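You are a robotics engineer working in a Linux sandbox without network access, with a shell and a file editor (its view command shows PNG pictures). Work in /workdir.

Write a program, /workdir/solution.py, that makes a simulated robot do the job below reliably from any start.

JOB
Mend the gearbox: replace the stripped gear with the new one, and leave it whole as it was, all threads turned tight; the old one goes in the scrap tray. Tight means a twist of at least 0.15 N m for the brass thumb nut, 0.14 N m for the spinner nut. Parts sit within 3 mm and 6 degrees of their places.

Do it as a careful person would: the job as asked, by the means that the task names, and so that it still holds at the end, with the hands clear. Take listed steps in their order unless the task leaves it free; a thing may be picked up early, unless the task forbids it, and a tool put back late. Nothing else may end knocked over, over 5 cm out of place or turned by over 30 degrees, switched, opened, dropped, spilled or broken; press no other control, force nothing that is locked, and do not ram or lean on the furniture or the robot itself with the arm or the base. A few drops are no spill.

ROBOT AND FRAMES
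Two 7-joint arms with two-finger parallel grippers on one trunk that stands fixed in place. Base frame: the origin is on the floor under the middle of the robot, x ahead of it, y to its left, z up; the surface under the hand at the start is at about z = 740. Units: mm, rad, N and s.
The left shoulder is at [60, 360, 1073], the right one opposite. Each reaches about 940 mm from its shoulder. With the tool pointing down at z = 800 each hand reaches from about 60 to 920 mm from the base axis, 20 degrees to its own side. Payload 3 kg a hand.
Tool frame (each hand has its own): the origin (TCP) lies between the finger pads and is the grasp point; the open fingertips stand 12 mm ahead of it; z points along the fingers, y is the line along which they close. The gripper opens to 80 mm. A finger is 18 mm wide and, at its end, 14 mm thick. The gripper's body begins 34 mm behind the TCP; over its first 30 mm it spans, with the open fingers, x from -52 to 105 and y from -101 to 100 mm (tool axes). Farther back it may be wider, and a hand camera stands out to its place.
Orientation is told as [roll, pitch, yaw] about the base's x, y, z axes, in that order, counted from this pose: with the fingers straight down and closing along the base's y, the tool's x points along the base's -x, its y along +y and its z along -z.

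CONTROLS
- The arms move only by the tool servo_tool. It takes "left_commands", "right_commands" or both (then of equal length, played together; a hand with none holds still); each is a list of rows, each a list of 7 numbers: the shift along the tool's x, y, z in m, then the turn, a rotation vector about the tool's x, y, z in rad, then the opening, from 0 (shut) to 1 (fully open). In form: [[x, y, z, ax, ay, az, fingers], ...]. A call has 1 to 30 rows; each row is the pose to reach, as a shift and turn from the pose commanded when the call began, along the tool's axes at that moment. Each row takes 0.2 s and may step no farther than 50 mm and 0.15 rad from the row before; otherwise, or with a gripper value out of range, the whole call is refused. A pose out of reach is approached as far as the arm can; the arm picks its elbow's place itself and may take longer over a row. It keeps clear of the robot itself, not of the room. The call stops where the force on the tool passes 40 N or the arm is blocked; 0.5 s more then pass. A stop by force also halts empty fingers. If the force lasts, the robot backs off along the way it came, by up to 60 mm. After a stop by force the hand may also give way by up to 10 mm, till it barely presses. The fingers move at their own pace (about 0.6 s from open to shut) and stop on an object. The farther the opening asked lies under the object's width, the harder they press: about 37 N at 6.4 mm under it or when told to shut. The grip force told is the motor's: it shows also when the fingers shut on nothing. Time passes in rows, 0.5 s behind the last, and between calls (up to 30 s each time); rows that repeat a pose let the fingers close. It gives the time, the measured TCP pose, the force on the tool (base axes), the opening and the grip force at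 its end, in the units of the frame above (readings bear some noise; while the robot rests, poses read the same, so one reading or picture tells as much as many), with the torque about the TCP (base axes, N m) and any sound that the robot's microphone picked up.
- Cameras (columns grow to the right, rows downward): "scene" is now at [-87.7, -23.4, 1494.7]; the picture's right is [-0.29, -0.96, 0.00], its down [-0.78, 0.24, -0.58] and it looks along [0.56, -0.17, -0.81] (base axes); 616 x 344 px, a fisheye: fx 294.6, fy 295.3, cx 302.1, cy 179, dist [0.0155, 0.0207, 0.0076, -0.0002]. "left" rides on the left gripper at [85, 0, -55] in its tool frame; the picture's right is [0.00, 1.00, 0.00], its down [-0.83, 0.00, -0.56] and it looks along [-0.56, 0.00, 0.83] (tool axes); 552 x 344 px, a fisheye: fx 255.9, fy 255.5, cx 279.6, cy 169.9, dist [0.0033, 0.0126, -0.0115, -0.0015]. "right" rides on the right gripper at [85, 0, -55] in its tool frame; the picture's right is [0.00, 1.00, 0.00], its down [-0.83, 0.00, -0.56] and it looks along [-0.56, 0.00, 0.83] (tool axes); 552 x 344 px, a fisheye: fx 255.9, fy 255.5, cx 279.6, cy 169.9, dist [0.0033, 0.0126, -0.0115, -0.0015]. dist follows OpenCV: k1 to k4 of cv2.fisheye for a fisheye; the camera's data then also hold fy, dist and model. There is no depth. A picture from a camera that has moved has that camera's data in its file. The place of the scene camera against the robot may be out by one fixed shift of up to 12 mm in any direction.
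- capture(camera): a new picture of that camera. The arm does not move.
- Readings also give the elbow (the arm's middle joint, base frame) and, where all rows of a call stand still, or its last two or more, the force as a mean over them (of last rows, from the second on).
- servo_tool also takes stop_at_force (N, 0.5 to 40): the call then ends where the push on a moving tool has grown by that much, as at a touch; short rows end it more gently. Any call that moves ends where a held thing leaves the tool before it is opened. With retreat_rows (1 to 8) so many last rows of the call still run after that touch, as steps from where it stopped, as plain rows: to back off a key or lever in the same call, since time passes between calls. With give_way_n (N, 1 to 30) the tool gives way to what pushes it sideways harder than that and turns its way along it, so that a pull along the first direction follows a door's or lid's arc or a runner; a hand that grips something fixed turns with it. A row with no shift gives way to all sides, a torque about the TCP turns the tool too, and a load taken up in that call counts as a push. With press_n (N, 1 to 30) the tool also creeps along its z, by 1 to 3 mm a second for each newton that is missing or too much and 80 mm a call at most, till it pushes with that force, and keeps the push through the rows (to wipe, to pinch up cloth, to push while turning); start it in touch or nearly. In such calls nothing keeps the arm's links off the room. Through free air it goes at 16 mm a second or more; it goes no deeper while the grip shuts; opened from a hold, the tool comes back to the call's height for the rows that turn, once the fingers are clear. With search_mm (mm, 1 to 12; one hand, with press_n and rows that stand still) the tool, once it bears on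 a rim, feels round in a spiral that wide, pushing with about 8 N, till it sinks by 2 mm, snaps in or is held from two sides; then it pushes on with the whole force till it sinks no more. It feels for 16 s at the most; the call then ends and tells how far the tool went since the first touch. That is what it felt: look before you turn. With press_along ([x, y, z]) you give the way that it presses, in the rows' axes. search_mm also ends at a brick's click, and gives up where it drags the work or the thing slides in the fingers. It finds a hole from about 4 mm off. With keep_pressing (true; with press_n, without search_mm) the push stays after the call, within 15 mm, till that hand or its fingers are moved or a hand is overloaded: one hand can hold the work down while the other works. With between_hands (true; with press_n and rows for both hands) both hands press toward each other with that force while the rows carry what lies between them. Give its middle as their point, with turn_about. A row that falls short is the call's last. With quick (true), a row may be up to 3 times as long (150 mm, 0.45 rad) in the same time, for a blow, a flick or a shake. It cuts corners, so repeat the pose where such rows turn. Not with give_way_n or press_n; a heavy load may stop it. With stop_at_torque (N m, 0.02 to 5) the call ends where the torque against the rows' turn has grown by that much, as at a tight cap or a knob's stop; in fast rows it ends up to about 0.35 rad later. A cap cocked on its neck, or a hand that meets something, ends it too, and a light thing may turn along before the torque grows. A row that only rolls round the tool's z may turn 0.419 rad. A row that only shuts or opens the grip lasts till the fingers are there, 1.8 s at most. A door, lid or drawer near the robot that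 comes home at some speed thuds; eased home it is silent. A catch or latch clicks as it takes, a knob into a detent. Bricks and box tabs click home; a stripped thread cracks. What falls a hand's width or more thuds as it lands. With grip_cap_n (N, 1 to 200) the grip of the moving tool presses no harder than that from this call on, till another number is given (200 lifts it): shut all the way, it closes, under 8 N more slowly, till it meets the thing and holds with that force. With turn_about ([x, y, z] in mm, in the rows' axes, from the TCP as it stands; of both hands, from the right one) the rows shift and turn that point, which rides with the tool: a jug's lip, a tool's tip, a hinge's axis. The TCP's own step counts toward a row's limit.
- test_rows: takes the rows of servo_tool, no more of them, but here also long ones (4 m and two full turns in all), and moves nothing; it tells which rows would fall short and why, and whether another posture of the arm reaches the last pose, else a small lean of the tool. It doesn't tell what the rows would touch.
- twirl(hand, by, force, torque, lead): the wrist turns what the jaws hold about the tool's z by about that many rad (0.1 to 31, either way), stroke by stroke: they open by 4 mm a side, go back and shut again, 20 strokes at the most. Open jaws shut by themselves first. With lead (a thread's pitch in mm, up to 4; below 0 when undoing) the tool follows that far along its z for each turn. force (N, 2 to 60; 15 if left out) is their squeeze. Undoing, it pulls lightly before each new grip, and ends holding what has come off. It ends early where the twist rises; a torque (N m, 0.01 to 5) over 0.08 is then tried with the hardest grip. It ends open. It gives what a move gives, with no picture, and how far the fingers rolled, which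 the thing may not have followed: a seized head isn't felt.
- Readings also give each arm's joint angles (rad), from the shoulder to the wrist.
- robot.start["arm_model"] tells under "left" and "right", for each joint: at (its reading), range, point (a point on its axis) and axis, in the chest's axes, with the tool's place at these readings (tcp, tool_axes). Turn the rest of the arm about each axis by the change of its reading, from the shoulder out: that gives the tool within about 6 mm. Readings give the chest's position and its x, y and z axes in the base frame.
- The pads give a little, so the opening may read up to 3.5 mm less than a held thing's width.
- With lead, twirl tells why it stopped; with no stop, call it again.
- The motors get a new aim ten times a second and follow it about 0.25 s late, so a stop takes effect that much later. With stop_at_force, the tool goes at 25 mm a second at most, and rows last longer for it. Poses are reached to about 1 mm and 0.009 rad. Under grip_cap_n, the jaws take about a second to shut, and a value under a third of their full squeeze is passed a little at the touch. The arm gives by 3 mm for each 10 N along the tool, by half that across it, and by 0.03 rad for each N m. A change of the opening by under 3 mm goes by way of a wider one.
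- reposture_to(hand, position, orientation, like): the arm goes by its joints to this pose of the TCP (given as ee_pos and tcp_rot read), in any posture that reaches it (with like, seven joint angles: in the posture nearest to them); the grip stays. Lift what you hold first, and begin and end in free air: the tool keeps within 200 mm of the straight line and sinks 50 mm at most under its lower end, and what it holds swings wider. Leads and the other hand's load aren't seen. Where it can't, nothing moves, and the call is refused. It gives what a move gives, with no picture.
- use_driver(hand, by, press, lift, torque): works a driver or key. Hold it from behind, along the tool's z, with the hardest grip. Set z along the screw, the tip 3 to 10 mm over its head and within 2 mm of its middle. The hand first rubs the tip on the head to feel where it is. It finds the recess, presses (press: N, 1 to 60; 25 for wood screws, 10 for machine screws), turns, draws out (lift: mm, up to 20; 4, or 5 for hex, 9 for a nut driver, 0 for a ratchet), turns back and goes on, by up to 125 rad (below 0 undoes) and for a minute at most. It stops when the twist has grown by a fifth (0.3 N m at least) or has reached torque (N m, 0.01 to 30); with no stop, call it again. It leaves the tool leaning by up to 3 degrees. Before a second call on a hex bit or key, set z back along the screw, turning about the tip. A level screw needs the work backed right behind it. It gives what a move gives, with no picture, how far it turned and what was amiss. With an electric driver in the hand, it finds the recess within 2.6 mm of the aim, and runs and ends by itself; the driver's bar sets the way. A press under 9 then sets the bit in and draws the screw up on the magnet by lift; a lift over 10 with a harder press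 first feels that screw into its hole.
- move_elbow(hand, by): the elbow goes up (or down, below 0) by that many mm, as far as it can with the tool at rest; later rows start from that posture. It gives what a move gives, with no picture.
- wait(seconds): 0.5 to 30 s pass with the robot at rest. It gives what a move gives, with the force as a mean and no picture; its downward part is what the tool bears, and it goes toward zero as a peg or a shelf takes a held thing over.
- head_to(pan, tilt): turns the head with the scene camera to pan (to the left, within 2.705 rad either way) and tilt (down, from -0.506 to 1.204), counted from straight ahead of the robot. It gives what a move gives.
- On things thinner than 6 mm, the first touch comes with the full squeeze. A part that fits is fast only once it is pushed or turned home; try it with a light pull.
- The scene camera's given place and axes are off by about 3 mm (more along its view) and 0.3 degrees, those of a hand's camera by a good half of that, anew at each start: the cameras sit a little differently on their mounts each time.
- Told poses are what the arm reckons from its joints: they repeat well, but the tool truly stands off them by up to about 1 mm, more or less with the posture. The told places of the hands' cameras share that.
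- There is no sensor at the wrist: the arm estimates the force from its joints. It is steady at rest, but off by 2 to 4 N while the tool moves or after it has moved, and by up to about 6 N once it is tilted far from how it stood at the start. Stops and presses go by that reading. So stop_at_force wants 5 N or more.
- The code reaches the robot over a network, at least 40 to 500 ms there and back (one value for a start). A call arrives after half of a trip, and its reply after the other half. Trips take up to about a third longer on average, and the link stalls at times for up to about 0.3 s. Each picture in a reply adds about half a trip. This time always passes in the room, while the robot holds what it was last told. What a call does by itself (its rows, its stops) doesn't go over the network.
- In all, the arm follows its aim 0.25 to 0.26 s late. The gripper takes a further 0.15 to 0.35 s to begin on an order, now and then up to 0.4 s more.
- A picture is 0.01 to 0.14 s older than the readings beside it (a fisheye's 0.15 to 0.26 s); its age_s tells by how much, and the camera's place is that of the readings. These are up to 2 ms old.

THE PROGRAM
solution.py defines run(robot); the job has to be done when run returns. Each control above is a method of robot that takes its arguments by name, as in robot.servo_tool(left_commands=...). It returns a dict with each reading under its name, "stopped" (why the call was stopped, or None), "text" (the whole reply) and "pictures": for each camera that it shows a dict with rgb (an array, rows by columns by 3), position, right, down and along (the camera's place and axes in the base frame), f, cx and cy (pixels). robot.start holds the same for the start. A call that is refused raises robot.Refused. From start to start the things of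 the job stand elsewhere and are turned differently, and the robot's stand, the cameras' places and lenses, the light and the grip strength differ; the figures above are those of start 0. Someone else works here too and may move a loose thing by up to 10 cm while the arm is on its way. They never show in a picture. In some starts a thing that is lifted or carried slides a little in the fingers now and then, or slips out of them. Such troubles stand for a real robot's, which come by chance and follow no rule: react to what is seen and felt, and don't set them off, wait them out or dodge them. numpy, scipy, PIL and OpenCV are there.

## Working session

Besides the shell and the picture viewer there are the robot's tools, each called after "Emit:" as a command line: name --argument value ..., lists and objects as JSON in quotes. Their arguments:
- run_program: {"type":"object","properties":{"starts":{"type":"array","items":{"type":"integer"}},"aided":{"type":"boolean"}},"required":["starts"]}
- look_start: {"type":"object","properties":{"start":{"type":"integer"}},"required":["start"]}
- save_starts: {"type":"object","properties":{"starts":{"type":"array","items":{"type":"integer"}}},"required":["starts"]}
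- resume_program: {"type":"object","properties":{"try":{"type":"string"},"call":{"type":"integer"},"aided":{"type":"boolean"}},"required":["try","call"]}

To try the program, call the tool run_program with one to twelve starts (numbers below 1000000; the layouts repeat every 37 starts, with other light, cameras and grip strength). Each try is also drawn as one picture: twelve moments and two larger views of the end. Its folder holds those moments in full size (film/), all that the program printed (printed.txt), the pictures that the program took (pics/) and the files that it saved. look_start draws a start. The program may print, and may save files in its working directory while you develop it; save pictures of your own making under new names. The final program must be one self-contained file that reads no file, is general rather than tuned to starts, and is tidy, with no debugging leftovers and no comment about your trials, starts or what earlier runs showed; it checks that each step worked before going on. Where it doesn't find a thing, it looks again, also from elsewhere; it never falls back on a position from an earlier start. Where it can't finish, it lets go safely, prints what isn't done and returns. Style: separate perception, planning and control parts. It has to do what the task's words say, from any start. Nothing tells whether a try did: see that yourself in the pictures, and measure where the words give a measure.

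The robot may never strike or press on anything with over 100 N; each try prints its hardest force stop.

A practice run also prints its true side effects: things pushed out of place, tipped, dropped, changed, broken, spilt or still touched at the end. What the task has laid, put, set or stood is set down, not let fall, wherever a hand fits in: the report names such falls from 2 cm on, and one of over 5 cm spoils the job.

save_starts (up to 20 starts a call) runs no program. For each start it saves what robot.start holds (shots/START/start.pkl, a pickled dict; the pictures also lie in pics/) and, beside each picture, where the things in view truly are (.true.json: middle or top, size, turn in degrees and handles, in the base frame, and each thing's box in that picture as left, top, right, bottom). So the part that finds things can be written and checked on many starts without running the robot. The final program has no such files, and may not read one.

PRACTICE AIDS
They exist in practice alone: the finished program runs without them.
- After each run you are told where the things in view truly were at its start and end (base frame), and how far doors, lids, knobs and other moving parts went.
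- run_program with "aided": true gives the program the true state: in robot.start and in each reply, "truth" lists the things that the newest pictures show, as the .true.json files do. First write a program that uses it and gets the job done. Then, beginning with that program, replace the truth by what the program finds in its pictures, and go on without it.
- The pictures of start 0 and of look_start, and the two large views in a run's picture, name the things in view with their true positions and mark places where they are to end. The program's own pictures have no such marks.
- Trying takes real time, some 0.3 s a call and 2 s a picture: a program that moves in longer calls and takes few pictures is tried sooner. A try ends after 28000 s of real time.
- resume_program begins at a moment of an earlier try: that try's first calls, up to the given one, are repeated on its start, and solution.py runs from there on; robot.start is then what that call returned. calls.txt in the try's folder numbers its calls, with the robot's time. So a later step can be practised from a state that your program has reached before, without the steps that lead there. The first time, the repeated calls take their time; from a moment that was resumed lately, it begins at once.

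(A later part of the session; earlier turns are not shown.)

```bash
cd /workdir && ls && wc -l dev/p_*.py && cat dev/build.sh && cat dev/p_head.py
```

```text
__pycache__
dev
dev_015
dev_019
dev_022
dev_023
dev_old
pics
runs
shots
solution.py
start0
v
  185 dev/p_ctrl.py
   46 dev/p_dbg.py
  324 dev/p_head.py
   50 dev/p_inj.py
  622 dev/p_job.py
  351 dev/p_perc.py
  359 dev/p_plan.py
   10 dev/p_test.py
 1947 total
#!/bin/sh
# build.sh [dbg [p_slip maxrow only]]
cd /workdir
cat dev/p_head.py dev/p_perc.py dev/p_plan.py dev/p_ctrl.py dev/p_job.py > /tmp/final.py
if [ "$1" = dbg ]; then (cat /tmp/final.py dev/p_dbg.py; sed "s/@P@/${2:-0}/; s/@R@/${3:-30}/; s/@O@/${4:-all}/" dev/p_inj.py) > solution.py; else cp /tmp/final.py solution.py; fi
python3 -m py_compile solution.py && python3 -m pyflakes solution.py 2>/dev/null
wc -l solution.py
"""Mend the gearbox: strip it down, swap the gear and build it up again.

The model describes the parts and the hand, perception finds things in the hand cameras'
pictures, planning picks hands, postures, paths and resting places, control moves the hands,
and the job ties the steps together. Lengths are in mm, angles in rad, places in the base frame.
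"""
from collections import Counter
from dataclasses import dataclass, replace
from functools import lru_cache
from itertools import product

import cv2
import numpy as np
from scipy.ndimage import distance_transform_edt, gaussian_filter, map_coordinates, maximum_filter
from scipy.optimize import minimize
from scipy.spatial.transform import Rotation

# ----------------------------------------------------------------------------------------
# Model
# ----------------------------------------------------------------------------------------

TABLE = 740.0
UP = np.array([0.0, 0.0, 1.0])
QUARTER = np.pi / 2
TOOL_DOWN = np.diag([-1.0, 1.0, -1.0])
FULL_OPENING = 80.0
FINGERTIP = 12.0
FINGER_ROOM = 14.0
EMPTY_GRIP = 6.2    # shut fingers read no more than this on the bare shaft


class Trouble(Exception):
    """A step has failed."""


class Lost(Trouble):
    """A thing cannot be found or got at."""


class Mishap(Trouble):
    """A step has failed in a way that a new attempt may put right."""


class Missed(Mishap):
    """The fingers did not get hold of the part."""


class Slipped(Mishap):
    """The part has left the fingers and lies somewhere near the given thing."""

    def __init__(self, thing):
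        super().__init__(f"the {thing.kind.name} has left the fingers")
        self.thing = thing


def heading(angle):
    return np.array([np.cos(angle), np.sin(angle)])


def wrap(angle, period=2 * np.pi):
    return (angle + period / 2) % period - period / 2


def at(xy, z):
    return np.array([xy[0], xy[1], z], float)


def distance(a, b):
    """Distance across the table."""
    return float(np.hypot(a[0] - b[0], a[1] - b[1]))


def spun(points, yaw):
    return Rotation.from_euler("z", yaw).apply(points)


def box(xs, ys, zs):
    return np.array(list(product(xs, ys, zs)), float)


def prism(outline, zs):
    return np.array([(x, y, z) for x, y in outline for z in zs], float)


def drum(radius, zs, centre=(0, 0)):
    return prism(centre + radius * heading(np.arange(32) * np.pi / 16).T, zs)


def cone(*rings):
    return np.vstack([drum(radius, (z,)) for radius, z in rings])


def plate(length, width, corner, zs):
    x, y = length / 2 - corner, width / 2 - corner
    return np.vstack([drum(corner, zs, centre) for centre in product((-x, x), (-y, y))])


@dataclass(frozen=True, eq=False)
class Kind:
    """A kind of thing. Its own frame lies mid-underside, with x along its length."""
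    name: str
    colour: str
    pieces: tuple           # convex solids, each a set of points
    level: float            # the height at which its outline shows best
    round: bool = False
    shown: int = None       # only so many pieces show its colour, the others mirror the ground
    marks: tuple = ()       # flat patches of another colour
    holes: tuple = ()       # in its top: place along x, radius
    width: float = 0.0      # between the pads
    slack: float = 3.5      # by how much the opening may read less
    grip: float = 0.0       # height of the grip over its underside
    leeway: float = 5.5     # how much higher that grip may be
    depth: float = 0.0      # how far ahead of the TCP that grip lies
    offset: float = 0.0     # how far along the tool's x its middle is held
    seat: float = 0.0       # height of its underside in the gearbox
    pitch: float = 0.0
    thread: float = 0.0     # length of thread engaged when it is home
    torque: float = 0.0
    leans: tuple = ()       # degrees about its y at which it can come to rest
    rolls: tuple = ()       # the same about its x
    lean: float = 0.0
    roll: float = 0.0
    astray: "Kind" = None   # the part that this is, while it lies toppled or askew

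    @property
    def part(self):
        return self.astray or self

    @property
    def upright(self):
        return self.pieces is self.part.pieces

    @property
    def on_edge(self):
        return self.roll == QUARTER

    @property
    def height(self):
        return max(piece[:, 2].max() for piece in self.pieces)

    @property
    def radius(self):
        return max(np.hypot(piece[:, 0], piece[:, 1]).max() for piece in self.pieces)

    def toppled(self, degrees):
        """This kind fallen over towards its x. It is gripped across its widest ring."""
        ring = max(self.pieces, key=lambda piece: piece[:, 0].max())
        turn = Rotation.from_euler("y", degrees, degrees=True)
        pieces = [turn.apply(piece - ring.mean(axis=0)) for piece in self.pieces]
        middle = -np.vstack(pieces)[:, 2].min()
        return replace(self, pieces=tuple(piece + middle * UP for piece in pieces), round=degrees == 180,
                       shown=self.shown if degrees < 60 else None, width=2 * self.radius,
                       grip=max(middle, 9), depth=7, lean=np.radians(degrees), astray=self)

    def rolled(self, degrees):
        """This kind turned about its length."""
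        turn = Rotation.from_euler("x", degrees, degrees=True)
        pieces = [turn.apply(piece - self.height / 2 * UP) for piece in self.pieces]
        middle = -np.vstack(pieces)[:, 2].min()
        return replace(self, pieces=tuple(piece + middle * UP for piece in pieces),
                       roll=np.radians(degrees), astray=self)

    def askew(self):
        """This kind where it is not known to stand level. A flat part is then gripped as low as can be."""
        lower = 0 if self.part.round else 6
        return replace(self, grip=self.grip - lower, leeway=self.leeway + lower, astray=self.part)

    def as_lump(self):
        """This kind as something to be gripped from any side, however wide it then is."""
        width = min(2 * self.radius, FULL_OPENING - FINGER_ROOM)
        return replace(self, round=True, width=width, slack=width - EMPTY_GRIP, lean=0.0)


STUD_OFFSET = 56.0
DECK = 807.0
SHAFT_TOP = 876.0
LEAFLET_SLOPE = 2.0
LEAFLET_HEIGHT = 270.0
BLADE = prism([(8, 3), (40, 15), (75, 12), (95, 6), (100, 0), (95, -5), (75, -7), (40, -7), (8, -3)], (4, 6))

NEW_GEAR = Kind("new gear", "grey", (drum(29, (0, 8)), drum(8, (8, 46))), level=6, round=True,
                width=16, grip=38, seat=808, leans=(119,))
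OLD_GEAR = replace(NEW_GEAR, name="stripped gear", colour="tan")
GUARD = Kind("guard", "red", (plate(136, 36, 8, (0, 8)),), level=4,
             holes=((-STUD_OFFSET, 3), (0, 8.8), (STUD_OFFSET, 3)),
             width=36, grip=10.5, leeway=6.5, offset=44, seat=822, rolls=(90,))
NUT = Kind("thumb nut", "brass", (drum(11.5, (5, 14)), drum(7.6, (0, 5))), level=9.5, round=True,
           width=23, grip=15, seat=830, pitch=0.8, thread=5.2, torque=0.15, leans=(52, 90, 180))
NUTS = (replace(NUT, name="first thumb nut"), replace(NUT, name="second thumb nut"))
PROPELLER = Kind("propeller", "grey", (drum(9, (0, 10)), BLADE, spun(BLADE, np.pi)), level=5,
                 holes=((0, 3.3),), width=18, grip=13, seat=854, rolls=(180,))
SPINNER = Kind("spinner nut", "grey", (cone((13, 15), (9.5, 23)), cone((9.5, 23), (3, 32)),
                                       drum(13.5, (4, 15)), drum(7, (0, 4))), level=20, round=True, shown=2,
               width=27, grip=14, seat=864, pitch=1.0, thread=6.4, torque=0.14, leans=(32, 90, 115))
TRAY = Kind("scrap tray", "red", (plate(150, 120, 12, (0, 4)),
                                  *(box((-68, 68), (s * 56, s * 60), (0, 28)) for s in (1, -1)),
                                  *(box((s * 71, s * 75), (-53, 53), (0, 28)) for s in (1, -1))), level=20)
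BOARD = Kind("parts board", "tan", (box((-125, 125), (-85, 85), (0, 9)), drum(6, (0, 24), (95, 0)),
                                    *(box((-5, 35), (s * 32, s * 40), (0, 17)) for s in (1, -1))), level=6)
STAND = Kind("gearbox", "blue", (box((-85, 85), (-50, 50), (0, 9)), box((-68, 68), (-21, 21), (0, DECK - TABLE)),
                                 box((-22, 22), (-48, -21), (0, 18)), drum(8, (60, 77), (35, 0)),
                                 drum(3, (60, SHAFT_TOP - TABLE)),
                                 *(drum(radius, (60, top), (s * STUD_OFFSET, 0))
                                   for radius, top in ((7, 82), (2.5, 97)) for s in (1, -1))), level=5,
             marks=(box((-45, 45), (31, 46), (9,)), *(drum(5, (11,), xy) for xy in product((-73, 73), (-38, 38)))))

STRIP_ORDER = (SPINNER, PROPELLER, *NUTS, GUARD)
BUILD_ORDER = (NEW_GEAR, GUARD, *NUTS, PROPELLER, SPINNER)


@dataclass(frozen=True, eq=False)
class Thing:
    """Something of a known kind at a place."""
    kind: Kind
    pos: np.ndarray
    yaw: float = 0.0
    slope: float = 0.0      # by how much its x rises

    def to_base(self, points):
        return self.pos + Rotation.from_euler("yz", (-self.slope, self.yaw)).apply(points)

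    @property
    def pieces(self):
        return [self.to_base(piece) for piece in self.kind.pieces]

    @property
    def marks(self):
        return [self.to_base(mark) for mark in self.kind.marks]

    def point(self, along, across=0.0, up=0.0):
        return self.to_base([along, across, up])

    def shifted(self, by):
        return replace(self, pos=self.pos + by)


def seated(part, stand):
    """The part at its place in the gearbox."""
    along = {NUTS[0]: STUD_OFFSET, NUTS[1]: -STUD_OFFSET}.get(part, 0)
    return Thing(part, at(stand.point(along), part.seat), stand.yaw)


@dataclass(frozen=True, eq=False)
class Pose:
    """A tool pose, with the angles that the robot tells, but not wrapped."""
    pos: np.ndarray
    yaw: float = 0.0
    pitch: float = 0.0
    roll: float = 0.0

    @property
    def angles(self):
        return np.array([self.yaw, self.pitch, self.roll])

    @property
    def leans(self):
        return bool(self.pitch or self.roll)

    @property
    def axes(self):
        return Rotation.from_euler("xyz", self.angles[::-1]).as_matrix() @ TOOL_DOWN

    def to_base(self, points):
        return self.pos + points @ self.axes.T

    def to_tool(self, points):
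        return (points - self.pos) @ self.axes

    def shifted(self, by):
        return replace(self, pos=self.pos + by)

    def turned(self, by):
        return replace(self, yaw=self.yaw + by)

    def at_height(self, z):
        return replace(self, pos=at(self.pos, z))

    def over(self, xy):
        return replace(self, pos=at(xy, self.pos[2]))

    def line_to(self, end, step=40.0):
        """Poses along a straight move, each within one row's reach of the one before."""
        shift, swing = end.pos - self.pos, end.angles - self.angles
        length, turn = np.linalg.norm(shift), np.abs(swing).sum()
        count = max(length / step, turn / 0.14)
        if not (self.leans or end.leans):
            count = min(count, max(length / 0.5, turn / 0.41))      # rows that only roll may turn farther
        shares = np.linspace(0, 1, max(1, int(np.ceil(count - 1e-6))) + 1)[1:-1]
        return [Pose(self.pos + s * shift, *(self.angles + s * swing)) for s in shares] + [end]


@dataclass(frozen=True)
class Load:
    """A part in the fingers, told by how it and the hand stood when it was lifted."""
    thing: Thing
    pose: Pose

    @property
    def kind(self):
        return self.thing.kind

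    def pieces(self, pose):
        return [pose.to_base(self.pose.to_tool(piece)) for piece in self.thing.pieces]

    def hang(self, pose):
        """How far it reaches down from the TCP."""
        return pose.pos[2] - np.vstack(self.pieces(pose))[:, 2].min()

    def yaw(self, pose):
        return self.thing.yaw + pose.yaw - self.pose.yaw


def finger_boxes(opening):
    """The fingers as ranges of x, y and z in the tool frame."""
    half = opening / 2
    return [((-10, 10), (s * half, s * (half + thickness)), zs) for s in (1, -1)
            for thickness, zs in ((15, (-5, 12)), (22, (-16, -5)), (29, (-34, -16)))]


BODY_BOXES = [((-22, 22), (-102, 102), (-44, -32)), ((-33, 33), (-102, 102), (-110, -42)),
              ((-42, 0), (-40, 40), (-46, -38)), ((-52, 0), (-40, 40), (-110, -45)),
              ((62, 75), (-25, 25), (-50, -38)), ((62, 94), (-25, 25), (-62, -49)),
              ((62, 107), (-25, 25), (-110, -62)), ((-55, 62), (-55, 55), (-150, -70)),
              ((-70, 70), (-70, 70), (-260, -150))]
```

```bash
cd /workdir && cat dev/p_ctrl.py
```

```text
# ----------------------------------------------------------------------------------------
# Control
# ----------------------------------------------------------------------------------------

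MAX_STEPS = 29
PRESS = 1.5     # the arm gives by 0.3 mm a newton, so aiming this far too low presses with 5 N


class Hand:
    """One arm with its gripper and camera. It keeps the commanded pose and the last readings."""

    def __init__(self, robot, name):
        self.robot, self.name = robot, name
        shoulder = np.add(robot.start["chest position"], robot.start["arm_model"][name]["point"][0])
        self.arm = Arm(1 if name == "left" else -1, tuple(shoulder))
        self.read(robot.start)
        self.adopt_reading()
        self.opening = min(self.width, FULL_OPENING)
        self.camera = self.load = None

    def read(self, reply):
        self.pos = np.array(reply[self.name + "_ee_pos"], float)
        self.rot = np.array(reply[self.name + "_tcp_rot"], float)
        self.width = reply[self.name + "_gripper_width"]
        self.stopped = reply["stopped"] or ""

    def adopt_reading(self):
        roll, pitch = np.where(np.abs(self.rot[:2]) > 0.03, self.rot[:2], 0.0)
        self.aim = Pose(self.pos, self.arm.nearest_yaw(self.pos, self.rot[2]), pitch, roll)
        self.drifted = None

    def look(self):
        picture = self.robot.capture(camera=self.name)["pictures"][self.name]
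        self.camera = self.camera or Camera(picture, self.width)
        hiding = [self.aim.to_base(box(*ranges)) for ranges in finger_boxes(self.width)]
        return self.camera.view(picture, hiding + (self.load.pieces(self.aim) if self.load else []))

    def stray_turn(self):
        """The turn from the aim to the measured pose."""
        return Rotation.from_matrix(Pose(self.pos, *self.rot[::-1]).axes @ self.aim.axes.T).as_rotvec()

    def note_drift(self):
        """Rows are relative, so small errors add up. In free air the readings show them."""
        half_turn = Rotation.from_rotvec(self.stray_turn() / 2).as_matrix()
        self.drifted = (self.aim.pos + self.pos) / 2, half_turn @ self.aim.axes

    def rows(self, steps):
        """The steps as rows of a call, led by one that takes out any drift."""
        origin, axes = self.drifted or (self.aim.pos, self.aim.axes)
        rows, turn = [], np.zeros(3)
        for pose, opening in [(self.aim, self.opening)] * bool(self.drifted) + steps:
            nearest = Rotation.from_matrix(axes.T @ pose.axes).as_rotvec()
            angle = max(np.linalg.norm(nearest), 1e-9)
            turn = min((nearest * (1 + 2 * np.pi * k / angle) for k in (0, -1, 1)),
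                       key=lambda option: np.linalg.norm(option - turn))
            shift = axes.T @ (pose.pos - origin) / 1000
            rows.append([float(v) for v in (*shift, *turn, opening / FULL_OPENING)])
        return rows

    def play(self, steps, **options):
        """Go through the steps, each a pose and an opening; tells whether they ran to their end."""
        for first in range(0, len(steps), MAX_STEPS):
            self.servo(steps[first:first + MAX_STEPS], **options)
            if self.stopped:
                return False
        return True

    def servo(self, steps, **options):
        self.read(self.robot.servo_tool(**{self.name + "_commands": self.rows(steps)}, **options))
        (self.aim, self.opening), self.drifted = steps[-1], None
        touched = "stop_at_force" in options and "force" in self.stopped
        if touched:
            self.aim = self.aim.at_height(self.pos[2])
        if np.linalg.norm(self.pos - self.aim.pos) > 8 or np.linalg.norm(self.stray_turn()) > 0.07:
            self.stopped, touched = self.stopped or "it fell short", False
        if self.stopped and not touched:
            self.adopt_reading()
        if self.load:
            self.check_load()

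    def check_load(self):
        stopped, load = self.stopped, self.load
        if "left the tool" in stopped:
            self.read(self.robot.wait(seconds=1))
            self.stopped = stopped
        caught = "limit" in stopped and distance(self.pos, load.pose.pos) < 5
        if self.width < EMPTY_GRIP or caught:
            self.release(load.kind)
            raise Slipped(Thing(load.kind.part, at(self.pos, TABLE), load.yaw(self.aim)))

    def follow(self, poses, opening=None, step=40.0):
        """Go from pose to pose along straight lines."""
        opening = self.opening if opening is None else opening
        steps = [(pose, opening) for start, end in zip([self.aim, *poses], poses)
                 for pose in start.line_to(end, step)]
        if not self.play(steps):
            raise Mishap(f"the {self.name} hand was stopped: {self.stopped}")

    def move(self, pose, opening=None, step=40.0):
        self.follow([pose], opening, step)

    def fly(self, poses, opening=None, step=40.0):
        """Follow the poses through free air."""
        self.follow(poses, opening, step)
        self.note_drift()

    def travel(self, pose, opening=None):
        """Go to the pose over the top of all that stands on the bench."""
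        start, goal = (end.at_height(max(end.pos[2], TRAVEL_HEIGHT)) for end in (self.aim, pose))
        if distance(start.pos, goal.pos) > 1 or any(start.angles != goal.angles):
            if self.aim.pos[2] < TRAVEL_HEIGHT - 1:
                self.fly([start], step=30)
            if start.leans or goal.leans:
                pivot = self.arm.turning_place(start, goal)
                self.fly([start.over(pivot), goal.over(pivot)], opening)
            self.fly([goal], opening)
        if np.linalg.norm(self.aim.pos - pose.pos) > 0.01 or opening not in (None, self.opening):
            self.fly([pose], opening, step=30)

    def sink(self, z, step, force):
        """Sink towards the height z until the force is felt; tells whether it got there."""
        steps = [(pose, self.opening) for pose in self.aim.line_to(self.aim.at_height(z), step)]
        return self.play(steps, stop_at_force=force)

    def feel_down(self, z, slow_from=None):
        """Sink towards the height z; tells whether something was met on the way.

        The force estimate is noisy, so a stop counts only if a second push gains nothing.
        """
        if slow_from is not None and self.aim.pos[2] > slow_from:
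            self.sink(slow_from, step=5, force=9)
        for _ in range(8):
            if self.sink(z, step=2.5, force=6):
                if self.pos[2] < z + 1.2:
                    return False
                break
            stop = self.pos[2]
            self.move(self.aim.at_height(stop - PRESS - 0.3))
            if self.pos[2] > stop - 0.7:
                break
        self.move(self.aim.at_height(self.pos[2]))
        return True

    def drag(self, poses):
        """Put the fingertips on what lies under the first pose and slide it along, pressing lightly."""
        top = poses[0].pos[2]
        self.travel(poses[0].at_height(top + 25), DRAG_OPENING)
        if self.feel_down(top - 20):
            steps = [(pose.at_height(self.pos[2]), DRAG_OPENING) for pose in poses for _ in range(2)]
            self.servo(steps, press_n=9, press_along=[float(v) for v in -UP @ self.aim.axes])
            self.adopt_reading()
        self.move(self.aim.shifted(10 * UP))

    def spans(self, part):
        return part.width - part.slack < self.width < part.width + 1.5

    def grip(self, part, pose=None):
        """Shut on the part; given a pose close by, open a little and go there first."""
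        self.load, steps = None, []
        if pose:
            steps = [(p, part.width + 9) for p in [self.aim, *self.aim.line_to(pose), pose]]
        self.play(steps + [(pose or self.aim, 0.0)])
        if not self.spans(part):
            self.play([(self.aim, 0.0)] * 3)
        if self.stopped or not self.spans(part):
            self.release(part)
            raise Missed(f"the fingers did not close on the {part.name}")

    def release(self, part):
        self.load = None
        self.play([(self.aim, part.width + FINGER_ROOM)])

    def unclasp(self):
        """Let go of anything that the fingers are shut on without carrying it."""
        if not self.load and self.opening == 0:
            self.play([(self.aim, min(self.width + FINGER_ROOM, FULL_OPENING))])

    def twirl(self, part, torque):
        """Turn the nut on a little; tells whether the twist rose to the torque."""
        self.read(self.robot.twirl(hand=self.name, by=2, force=60, torque=torque, lead=part.pitch))
        self.adopt_reading()
        self.opening = self.width
        return "rose to the torque" in self.stopped
```

```bash
cd /workdir && cat dev/p_job.py
```

```text
# ----------------------------------------------------------------------------------------
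# The job
# ----------------------------------------------------------------------------------------

ATTEMPTS = 8
LANDING_LEVELS = (TABLE + 7, DECK + 4, NUT.seat, PROPELLER.seat)
NUDGES = [np.zeros(2)] + [size * heading(k * QUARTER + size) for size in (0.9, 1.8) for k in range(4)]


class Bench:
    """What is known of the bench, and the looking that keeps it up to date."""

    def __init__(self, hands):
        self.hands = hands
        self.things = {}
        self.doubtful = set()       # parts that may have fallen or toppled since they were last held
        self.misses = Counter()     # grips in a row that came to nothing
        self.mat = self.table = self.leaflets = BENCH.blank() > 0

    def note(self, thing):
        self.things[thing.kind.part] = thing
        return thing

    def terrain(self, *without):
        return Terrain([thing for kind, thing in self.things.items() if kind not in without], self.leaflets)

    def others(self, sought):
        """The things that may hide the sought one or pass for it."""
        return [thing for kind, thing in self.things.items() if kind is not sought
                and (kind.width or kind is STAND or (kind, sought) == (TRAY, GUARD))]

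    def use(self, arm):
        """The hand of this arm, with the other one out of its way."""
        for hand in self.hands:
            if hand.arm != arm:
                hand.travel(hand.arm.rest())
        return next(hand for hand in self.hands if hand.arm == arm)

    def look(self, hand):
        view = hand.look()
        view.confine(self.table)
        return view

    def survey(self):
        """Find the gearbox, the tray, the new gear and the parts board from high up."""
        views, found, sought = [], {}, (TRAY, GUARD, NEW_GEAR, BOARD)
        for shift in ((0, 0), (-130, 0), (30, 130), (-60, 260)):
            for hand in self.hands:
                hand.travel(hand.arm.lookout(*shift), FULL_OPENING)
                views.append(hand.look())
            for kind in [kind for kind in sought if kind not in found]:
                guess = Thing(kind, at((700, 0), GUARD.seat if kind is GUARD else TABLE))
                likeness, thing = best(view.find(guess, 750, found.values()) for view in views)
                if likeness > GOOD_LIKENESS:
                    found[kind] = thing
            if len(found) == len(sought):
                break
        for kind in (TRAY, GUARD, NEW_GEAR):
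            if kind not in found:
                raise Lost(f"the {kind.name} is nowhere to be seen")
        self.things = found
        self.note_gearbox(found[GUARD].pos, found[GUARD].yaw)
        self.mat = find_mat(views)
        self.leaflets = find_leaflets(views, self.mat, self.things.values())
        self.table = (hull_of(self.mat) > 0) & (Terrain([], self.leaflets).heights <= TABLE)

    def note_gearbox(self, xy, yaw):
        """Note the gearbox with all its parts. Its y points to the robot."""
        stand = self.note(Thing(STAND, at(xy, TABLE), QUARTER + wrap(yaw - QUARTER, np.pi)))
        for part in (*STRIP_ORDER, OLD_GEAR):
            self.note(seated(part, stand))

    def measure_gearbox(self, hand):
        """Place the gearbox by its thumb nuts, seen slantwise. Their spacing tells how far off they are."""
        stand = self.things[STAND]
        for back, height in ((115, 210), (90, 195), (140, 250)):
            hand.travel(Pose(stand.point(0, back, height), stand.yaw - QUARTER), FULL_OPENING)
            view = hand.look()
            likenesses, nuts = zip(*(view.find(self.things[nut], 35) for nut in NUTS))
            span, middle = nuts[0].pos - nuts[1].pos, (nuts[0].pos + nuts[1].pos) / 2
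            scale = 2 * STUD_OFFSET / max(np.linalg.norm(span), 1)
            if min(likenesses) > FAIR_LIKENESS and abs(scale - 1) < 0.05:
                return self.note_gearbox(view.eye + scale * (middle - view.eye), np.arctan2(span[1], span[0]))
        raise Trouble("the gearbox cannot be made out from close by")

    def spot(self, view, kind, reach):
        """Look for the thing, upright, in the view and note its place; tells whether it was there."""
        last = self.things[kind]
        likeness, thing = view.find(last, reach, self.others(kind))
        if likeness < GOOD_LIKENESS:
            return False
        if kind.width and distance(thing.pos, last.pos) > 8:
            supports = {BOARD, TRAY} & self.things.keys()
            for support in supports:
                self.spot(view, support, 130)
            settled = Terrain(map(self.things.get, supports), BENCH.blank()).settled(thing)
            _, thing = view.find(settled, 30, self.others(kind))
        self.note(view.centred_on_holes(thing) if kind.holes else thing)
        return True

    def track_down(self, hand, view, part, reach, unchecked):
        """Take a close look at whatever in the view might be the part; tells whether it was found."""
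        last, others, terrain = self.things[part], self.others(part), self.terrain(part)
        matches = []
        for z in LANDING_LEVELS:
            guess = Thing(part, at(last.pos, z), last.yaw)
            showing = view.flatten(view.evidence(guess, others) > 0, BENCH, z + part.level) > 0
            allowed = unchecked & grown(showing, 9) & grown(np.abs(terrain.heights - z) < 12, 12)
            for _ in range(4 if z < DECK else 1):
                matches.append(view.find(guess, reach, others, allowed))
                allowed &= ~BENCH.within(1.5 * part.radius, matches[-1][1].pos)
        for likeness, guess in sorted(matches, key=lambda match: -match[0]):
            if likeness > FAINT_LIKENESS and BENCH.read(unchecked, guess.pos):
                if self.examine(hand, guess, terrain):
                    return True
                unchecked &= ~BENCH.within(12, guess.pos)
        return False

    def examine(self, hand, guess, terrain):
        """Look at the part from three sides and note how it lies; tells whether it was there."""
        part, views = guess.kind, []
        for pose in slant_viewpoints(hand.arm, guess, terrain):
            hand.travel(pose, FULL_OPENING)
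            views.append(self.look(hand))
        likeness, thing = recognise(views, [*terrain.ledges(guess)] or [(guess, self.table)], self.others(part))
        if likeness < (CLOSE_LIKENESS if part is PROPELLER else FAIR_LIKENESS):
            return False
        flat = terrain.settled(thing)
        if (abs(thing.slope) > 0.04 or abs(thing.pos[2] - flat.pos[2]) > 4 or thing.pos[2] > TABLE + 20
                or part is GUARD and not terrain.is_level_under(thing)):
            thing = replace(thing, kind=thing.kind.askew())
        elif not part.round:
            thing = flat
        self.doubtful.add(part)
        self.note(thing)
        return True

    def locate(self, hand, kind):
        """Find the thing where it was last known or around there."""
        unchecked = self.table.copy()
        for pose, reach in viewpoints(hand.arm, self.things[kind], self.terrain(kind)):
            hand.travel(pose, None if hand.load else FULL_OPENING)
            view = self.look(hand)
            if (kind not in self.doubtful and self.spot(view, kind, reach)
                    or kind.width and self.track_down(hand, view, kind, reach + 130, unchecked)):
                return self.things[kind]
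        raise Lost(f"the {kind.name} is nowhere to be seen")

    def is_in_place(self, hand, kind):
        """Whether the hand's camera sees the thing where it was."""
        last = self.things[kind]
        likeness, thing = hand.look().find(last, 15, self.others(kind))
        return likeness > GOOD_LIKENESS and distance(thing.point(60), last.point(60)) < 8

    def free_place(self, hand, part, holds, near, allowed=True):
        """A place on the mat for the part that suits the holds, checked by a look from above."""
        terrain = self.terrain(part)
        for _ in range(6):
            thing = plan_free_place(part, holds, near, self.mat & allowed, terrain)
            above = Pose(at(thing.pos, TRAVEL_HEIGHT), hand.arm.azimuth(thing.pos))
            hand.travel(plan_look(hand.arm, above, self.terrain()))
            view = hand.look()
            movable = pieces_of(other for other in self.things.values() if other.kind.width)
            news = view.on_bench(view.seen & ~view.covered_by(movable)) & BENCH.within(150, thing.pos)
            self.mat = np.where(news, find_mat([view]), self.mat)
            if free_room(part, thing.pos, thing.yaw, self.mat, terrain) > 6:
                return thing
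        raise Trouble(f"there is no free place for the {part.name}")

    def take_up(self, hand, thing):
        """Count the thing as held from now on."""
        hand.load = Load(thing, hand.aim.at_height(hand.pos[2]))
        del self.things[thing.kind.part]
        self.misses[thing.kind.part] = 0
        if thing.kind.upright:
            self.doubtful.discard(thing.kind.part)

    def carry(self, hand, goal):
        """Take what the hand holds to above the goal."""
        hand.fly(plan_carry(hand.arm, hand.load, hand.aim, goal, self.things[STAND], self.terrain()), step=35)


class Gearbox:
    """Where the parts sit in the gearbox, and how a hand gets them off and on."""

    def __init__(self, hand, bench):
        self.hand, self.bench = hand, bench
        self.stand, self.studs = bench.things[STAND], {}
        self.mounted = {*STRIP_ORDER, OLD_GEAR}

    def seat(self, part):
        """The part at its place, by what the hand has felt of the shaft and the studs."""
        thing = seated(part, self.stand)
        xy, yaw = self.studs.get(part, thing.pos[:2]), thing.yaw
        if part is GUARD and len(self.studs) == 2:
            span = self.studs[NUTS[0]] - self.studs[NUTS[1]]
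            xy, yaw = np.mean([xy, *self.studs.values()], axis=0), np.arctan2(span[1], span[0])
        thing = Thing(part, at(xy, part.seat), yaw)
        return replace(thing, yaw=self.hand.arm.easy_yaw(thing))

    def seat_pose(self, part):
        thing = self.seat(part)
        return grip_pose(thing, thing.yaw)

    def mount(self, part):
        self.mounted.add(part)
        self.bench.note(self.seat(part))

    def stroke(self, part, xy):
        """The yaws between which the wrist works a nut, and how far the nut travels meanwhile."""
        low, high = self.hand.arm.yaw_range(xy, outward=3.0)
        return low, high, part.pitch * (high - low) / (2 * np.pi)

    def close_on(self, part, pose):
        hand = self.hand
        hand.travel(pose.at_height(max(pose.pos[2], part.seat + part.height) + 28), part.width + FINGER_ROOM)
        if hand.feel_down(pose.pos[2], slow_from=pose.pos[2] + 3) and hand.pos[2] > pose.pos[2] + 3:
            raise Missed(f"something is in the way of the {part.name}")
        hand.grip(part)

    def detach(self, part):
        """Get the part into the fingers and free of its thread or nearly off the shaft."""
        hand, pose = self.hand, self.seat_pose(part)
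        if part.pitch:
            self.unscrew(part, pose)
        else:
            self.close_on(part, pose)
        underside = hand.pos[2] - part.grip + 1 if part.pitch else part.seat
        self.mounted.discard(part)
        self.bench.take_up(hand, Thing(part, at(self.seat(part).pos, underside), hand.aim.yaw))
        if not part.pitch:
            hand.move(hand.aim.over(hand.pos).at_height(SHAFT_TOP + hand.load.hang(hand.aim) - 6), step=6)

    def unscrew(self, part, pose):
        """Undo the nut stroke by stroke, until it follows a light pull."""
        hand, z = self.hand, pose.pos[2]
        low, high, lead = self.stroke(part, pose.pos)
        self.close_on(part, replace(pose, yaw=low + QUARTER))
        hand.grip(part, Pose(at(hand.pos, z), low))
        hand.move(hand.aim.over(hand.pos))
        centres = []
        for _ in range(int(part.thread / lead) + 10):
            centres.append(hand.pos[:2])
            start = hand.pos[2]
            end = Pose(at(np.mean(centres[-4:], axis=0), start + lead), high)
            hand.follow([end, end.shifted(3 * UP)])
            if hand.pos[2] > start + lead + 1.8:
                break
            centres.append(hand.pos[:2])
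            z += hand.pos[2] - start
            hand.grip(part, Pose(at(end.pos, z), low))
        else:
            hand.release(part)
            raise Trouble(f"the {part.name} does not come off")
        if len(centres) > 6 and part is SPINNER:
            self.stand = replace(self.stand, pos=at(np.mean(centres, axis=0), TABLE))
        elif len(centres) > 6:
            self.studs[part] = np.mean(centres, axis=0)

    def attach(self, part):
        """Put the part in the fingers onto its place and see that it is home."""
        pose = self.seat_pose(part).at_height(part.seat + self.hand.load.hang(self.hand.aim))
        if part.pitch:
            self.start_thread(part, pose)
            self.screw_home(part)
        else:
            self.slide_on(part, pose)
        self.press_home(part)

    def slide_on(self, part, pose):
        """Lower the part over the shaft, jiggling it wherever it catches."""
        hand, home, jiggles = self.hand, pose.pos[2], 0
        self.bench.carry(hand, pose)
        for attempt, nudge in enumerate(NUDGES[1:] + NUDGES):
            hand.feel_down(home - 4)
            height = hand.pos[2] - home
            jiggles += height < 11
            if height < 1.5 or jiggles > 4:
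                hand.release(part)
                return self.mount(part)
            if height < 11:
                turn = (0.07 if part.round else 0.012) * (-1) ** attempt * (1 + attempt // 2 % 2)
                pressed = hand.aim.shifted(-2.5 * UP)
                hand.follow([pressed.turned(share * turn) for share in (0, 0.5, 1, 1, part.round)])
                hand.move(hand.aim.at_height(hand.pos[2] + 1))
            else:
                hand.move(hand.aim.shifted(2 * UP))
                hand.move(hand.aim.over(pose.pos[:2] + nudge))
        hand.move(hand.aim.over(pose.pos).at_height(SHAFT_TOP + home - part.seat + 3), step=6)
        raise Mishap(f"the {part.name} does not go over the shaft")

    def press_home(self, part):
        """Press lightly on the part's top, which also tells how high it sits."""
        hand = self.hand
        touch = part.seat + part.height + FINGERTIP
        hand.move(hand.aim.at_height(touch + 14), step=15)
        hand.move(hand.aim, opening=0 if part.pitch else 10)
        if not hand.feel_down(touch - 5) or abs(hand.pos[2] - touch) > 2.5:
            raise Mishap(f"the {part.name} does not sit on its seat")

    def start_thread(self, part, pose):
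        """Set the nut on its thread and turn it until it withstands a light pull."""
        hand, mouth = self.hand, pose.pos[2] + part.thread
        low, high, lead = self.stroke(part, pose.pos)
        self.bench.carry(hand, replace(pose, yaw=high))
        for nudge in NUDGES[:5]:
            if nudge.any():
                hand.move(Pose(at(pose.pos[:2] + nudge, hand.aim.pos[2]), high))
            hand.feel_down(mouth - 4)
            hand.move(hand.aim.shifted(-PRESS * UP))
            hand.move(replace(hand.aim, yaw=low).shifted(-lead * UP))
            turned = hand.pos[2]
            hand.move(hand.aim.at_height(turned + 3))
            if hand.pos[2] < turned + 1.5:
                return self.mount(part)
        raise Mishap(f"the {part.name} does not take the thread")

    def screw_home(self, part):
        """Turn until the pads slip on the nut, then have the wrist confirm the twist."""
        hand, seat, stalls = self.hand, self.seat_pose(part), 0
        low, high, lead = self.stroke(part, seat.pos)
        for stroke in range(1, int(part.thread / lead) + 10):
            pose = seat.shifted(max(part.thread - stroke * lead, 0) * UP)
            hand.grip(part, replace(pose, yaw=high))
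            start = hand.pos[2]
            # Aimed a little high, the hand sinks only while the thread draws it down.
            hand.move(replace(pose, yaw=low).at_height(start + 0.6))
            stalls = stalls + 1 if hand.pos[2] > start else 0
            if stalls >= 2 or stroke * lead > part.thread + 1:
                hand.grip(part, replace(pose, yaw=(low + high) / 2))
                if hand.twirl(part, part.torque + 0.03):
                    return hand.release(part)
        hand.release(part)
        raise Mishap(f"the {part.name} does not get tight")


class Job:
    """The steps of the repair. Each can be begun anew from wherever its part has got to."""

    def __init__(self, robot):
        self.hands = [Hand(robot, "left"), Hand(robot, "right")]
        self.bench = Bench(self.hands)
        self.worker = self.gearbox = None
        self.steps = ([(f"take off the {part.name}", self.strip, part) for part in STRIP_ORDER]
                      + [("put the stripped gear in the scrap tray", self.scrap, OLD_GEAR)]
                      + [(f"fit the {part.name}", self.fit, part) for part in BUILD_ORDER]
                      + [("see that the stripped gear is still in the tray", self.scrap, OLD_GEAR)])

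    def mend(self):
        bench = self.bench
        bench.survey()
        self.hands.sort(key=lambda hand: distance(hand.arm.shoulder, bench.things[STAND].pos))
        self.worker = bench.use(self.hands[0].arm)
        if BOARD in bench.things:
            bench.locate(self.worker, BOARD)
        bench.measure_gearbox(self.worker)
        self.gearbox = Gearbox(self.worker, bench)
        while self.steps:
            self.persist(*self.steps[0][1:])
            self.steps.pop(0)

    def persist(self, step, part):
        """Run the step until it has worked."""
        for _ in range(ATTEMPTS):
            try:
                for hand in self.hands:
                    hand.unclasp()
                    if hand.load:
                        self.put_away(hand)
                return step(part)
            except Mishap as mishap:
                print(f"{mishap}; trying again")
                self.note_mishap(part, mishap)
        raise Trouble(f"the {part.name} gave trouble {ATTEMPTS} times")

    def note_mishap(self, part, mishap):
        """A part that slipped near the gearbox is felt for on its seat before it is looked for."""
        if isinstance(mishap, Slipped):
            self.bench.doubtful.add(self.bench.note(mishap.thing).kind)
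            if mishap.thing.kind is part and distance(mishap.thing.pos, self.gearbox.seat(part).pos) < PORCH + 30:
                self.gearbox.mounted.add(part)
        elif isinstance(mishap, Missed) and part in self.bench.doubtful:
            self.gearbox.mounted.discard(part)
        self.bench.doubtful.add(part)

    def strip(self, part):
        try:
            self.take(part, [Hold(self.worker.arm)])
        except Lost as trouble:
            print(f"{trouble}; leaving it until the gearbox is bare")
        else:
            self.put_away(self.worker)

    def fit(self, part):
        if part in self.gearbox.mounted:
            self.strip(part)
        self.take(part, [Hold(self.worker.arm, centred=part.round)])
        if self.worker.load.kind.astray:
            raise Mishap(f"the {part.name} may sit askew in the fingers")
        self.gearbox.attach(part)

    def scrap(self, part):
        bench = self.bench
        if part not in self.gearbox.mounted and self.is_scrapped(part):
            return
        tray, terrain = bench.locate(self.nearest_hand(TRAY), TRAY), bench.terrain(part)
        wanted = [hold for hold in ways_to_hold(part, self.arms) if plan_tray_place(hold, part, tray, terrain)]
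        if not wanted:
            raise Lost("neither hand reaches into the scrap tray")
        hold = self.take(part, wanted)
        if not self.lay_on(TRAY, hold, plan_tray_place):
            raise Mishap("the scrap tray is no longer where this hand can get at it")
        if not self.is_scrapped(part):
            raise Mishap("the stripped gear stands outside the scrap tray")

    def is_scrapped(self, part):
        hand = self.nearest_hand(part)
        gear = self.bench.locate(hand, part)
        return in_tray(gear, self.bench.locate(hand, TRAY))

    @property
    def arms(self):
        return [hand.arm for hand in self.hands]

    def nearest_hand(self, kind):
        """The hand to look for the thing with: the working one, unless the thing is beyond it."""
        place, arm = self.bench.things[kind].pos, self.worker.arm
        if distance(place, arm.shoulder) > ARM_LENGTH + 100:
            arm = min(self.arms, key=lambda arm: distance(place, arm.shoulder))
        return self.bench.use(arm)

    def take(self, part, wanted):
        """Get the part, upright, into one of the wanted holds, if need be by way of places on the mat."""
        bench, mounted = self.bench, self.gearbox.mounted
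        for _ in range(ATTEMPTS):
            if part in mounted:
                thing, hold = self.gearbox.seat(part), Hold(self.worker.arm, centred=part.round)
            else:
                thing, hold = self.get_at(part, wanted)
            hand, upright = bench.use(hold.arm), hold.righting(thing.kind.lean)
            served = next((other for other in wanted if hold.serves_as(other)), None)
            served = served if thing.kind.upright or thing.kind.roll and not hold.pitch else None
            place = None if served else bench.free_place(hand, part, [upright, hold, wanted[0]], thing.pos)
            if part in mounted:
                self.gearbox.detach(part)
            elif not self.pick_up(hand, hold, thing):
                continue
            if thing.kind.roll and not hold.pitch:
                self.turn_over(hand)
            if served:
                return served
            self.set_down(hand, upright, place)
        raise Lost(f"the {part.name} cannot be got into the hand that needs it")

    def get_at(self, part, wanted):
        """The part as it lies and a hold for it. One that is hemmed in or eludes the grip is freed first."""
        bench = self.bench
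        for _ in range(ATTEMPTS):
            thing, terrain = bench.locate(self.nearest_hand(part), part), bench.terrain(part)
            pick = plan_pick(self.arms, wanted, thing, terrain)
            drag = (not pick or bench.misses[part] > 1) and self.drag_for(thing, terrain)
            if drag:
                self.slide(*drag)
            elif pick:
                return pick
            else:
                self.make_room(thing)
        raise Lost(f"the {part.name} cannot be got into the open")

    def drag_for(self, thing, terrain):
        return plan_drag(self.arms, thing, self.bench.things[STAND], self.bench.table, terrain)

    def slide(self, arm, poses, result):
        bench, part = self.bench, result.kind.part
        bench.doubtful.add(part)
        bench.use(arm).drag(poses)
        bench.note(result)
        bench.misses[part] = 0

    def make_room(self, thing):
        """Move a loose part that is in the way well clear of the thing."""
        bench, reach = self.bench, thing.kind.radius + 110
        loose = [part for part, other in bench.things.items()
                 if part.width and other is not thing and part not in self.gearbox.mounted
                 and distance(other.pos, thing.pos) < reach and plan_pick(self.arms, [], other, bench.terrain(part))]
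        if not loose:
            raise Lost(f"neither hand can get at the {thing.kind.name}")

        def rank(part):
            terrain = bench.terrain(part, thing.kind.part)
            helps = plan_pick(self.arms, [], thing, terrain) or self.drag_for(thing, terrain)
            return not helps, distance(bench.things[part].pos, thing.pos)

        part = min(loose, key=rank)
        hold = self.take(part, ways_to_hold(part, self.arms))
        hand, away = bench.use(hold.arm), ~BENCH.within(reach, thing.pos)
        self.set_down(hand, hold, bench.free_place(hand, part, [hold], hand.pos, away))

    def pick_up(self, hand, hold, thing):
        """Grip the thing; tells whether it was still there at a last close look."""
        bench, kind, terrain = self.bench, thing.kind, self.bench.terrain(thing.kind.part)
        pose, opening = plan_grip(hold, thing, terrain), kind.width + FINGER_ROOM
        if not hold.pitch and not kind.astray:
            closer = pose.shifted(at((20 - kind.offset) * heading(pose.yaw), 100))
            hand.travel(plan_look(hand.arm, closer, terrain), FULL_OPENING)
            examined = kind in bench.doubtful
            if not bench.spot(bench.look(hand), kind, 8 if examined else 130) and not examined:
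                bench.doubtful.add(kind)
                return False
            if distance(bench.things[kind].pos, thing.pos) > 8 and not examined:
                return False
            thing = bench.things[kind]
            pose = plan_grip(hold, thing, terrain) or pose
        above = pose.at_height(max(pose.pos[2], thing.pos[2] + kind.height + FINGERTIP) + 22)
        if hand.aim.pitch == pose.pitch and abs(hand.aim.yaw - pose.yaw) < 0.2 and distance(hand.pos, pose.pos) < 30:
            hand.fly([hand.aim.over(pose.pos)], opening)
            hand.fly([above], step=30)
        else:
            hand.travel(above, opening)
        bench.doubtful.add(kind.part)
        bench.misses[kind.part] += 1
        if hand.feel_down(pose.pos[2], slow_from=pose.pos[2] + 3):
            if hand.pos[2] > pose.pos[2] + 3:
                raise Missed(f"something is in the way of the {kind.name}")
            hand.move(hand.aim.shifted(0.8 * UP))
        hand.grip(kind)
        if hold.centred:
            hand.grip(kind, hand.aim.turned(hold.sweep))
        bench.take_up(hand, thing)
        return True

    def turn_over(self, hand):
        """Roll the propeller about its length: the other hand turns it by a blade while this one lets go."""
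        helper = next(other for other in self.hands if other is not hand)
        showing, approach, turned = plan_turnover(hand.arm)
        self.bench.carry(hand, showing)
        hand.fly([showing])
        helper.fly(approach[:1], opening=40)
        helper.fly(approach[1:], step=15)
        helper.move(helper.aim, opening=0)
        load, hand.load = hand.load, None
        hand.play([(hand.aim, 50)])
        helper.play([(pose, 0) for pose in helper.aim.line_to(turned)])
        hand.play([(hand.aim, 0)])
        hand.load = replace(load, thing=replace(load.thing, kind=PROPELLER.askew()))
        helper.move(helper.aim, opening=40)
        helper.follow([helper.aim.over(approach[1].pos), *approach[1::-1], helper.arm.rest()])
        hand.move(hand.aim)

    def hover(self, hand, hold, thing):
        """Carry what the hand holds to above where it is to stand as this thing."""
        pose = plan_grip(hold, thing, self.bench.terrain())
        if pose is None:
            raise Mishap(f"the hand has no room to set the {thing.kind.name} down")
        self.bench.carry(hand, pose)

    def lower(self, hand, thing):
        """Lower what the hand holds until it rests, and let go."""
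        kind = hand.load.kind
        floor = self.bench.terrain().lowest(hand.aim, kind.width)
        rest = max(thing.pos[2] + hand.load.hang(hand.aim), floor)
        if not hand.feel_down(floor - 20, slow_from=rest + 12) or hand.pos[2] > rest + 20:
            raise Mishap(f"the {kind.name} does not come to rest as it should")
        self.bench.note(replace(thing, yaw=hand.load.yaw(hand.aim)))
        hand.release(kind)

    def set_down(self, hand, hold, thing):
        self.hover(hand, hold, thing)
        self.lower(hand, thing)

    def lay_on(self, support, hold, plan_place):
        """Set the load down at its planned place on the support; tells whether there was one."""
        bench, hand = self.bench, self.bench.use(hold.arm)
        for located in (False, True):
            thing = plan_place(hold, hand.load.kind.part, bench.things[support], bench.terrain())
            if thing is None:
                return False
            self.hover(hand, hold, thing)
            if located or bench.is_in_place(hand, support):
                break
            try:
                bench.locate(hand, support)
            except Lost:
                return False
        self.lower(hand, thing)
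        return True

    def put_away(self, hand):
        """Lay what the hand holds on the parts board, or else on the mat."""
        load = hand.load
        hold = Hold(hand.arm, hand.aim.pitch, turn=load.pose.yaw - load.thing.yaw)
        has_slot = load.kind.upright and load.kind.part in BOARD_SLOTS and BOARD in self.bench.things
        if not (has_slot and self.lay_on(BOARD, hold, plan_slot)):
            self.set_down(hand, hold, self.bench.free_place(hand, load.kind.part, [hold], hand.pos))

    def withdraw(self):
        """Set down whatever is still held and take the hands away."""
        for hand in self.hands:
            try:
                if hand.load:
                    self.put_away(hand)
            except Trouble as trouble:
                print(trouble)
                if hand.load and hand.feel_down(TABLE):
                    hand.release(hand.load.kind)
            hand.unclasp()
            hand.travel(hand.arm.rest())


def run(robot):
    job = Job(robot)
    for stage in (job.mend, job.withdraw):
        try:
            stage()
        except (Trouble, robot.Refused) as trouble:
            print(f"Stopped: {trouble}.")
    if job.steps:
        print("Not done: " + "; ".join(name for name, _, _ in job.steps) + ".")
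    else:
        print("The gearbox is mended and the stripped gear is in the scrap tray.")
```

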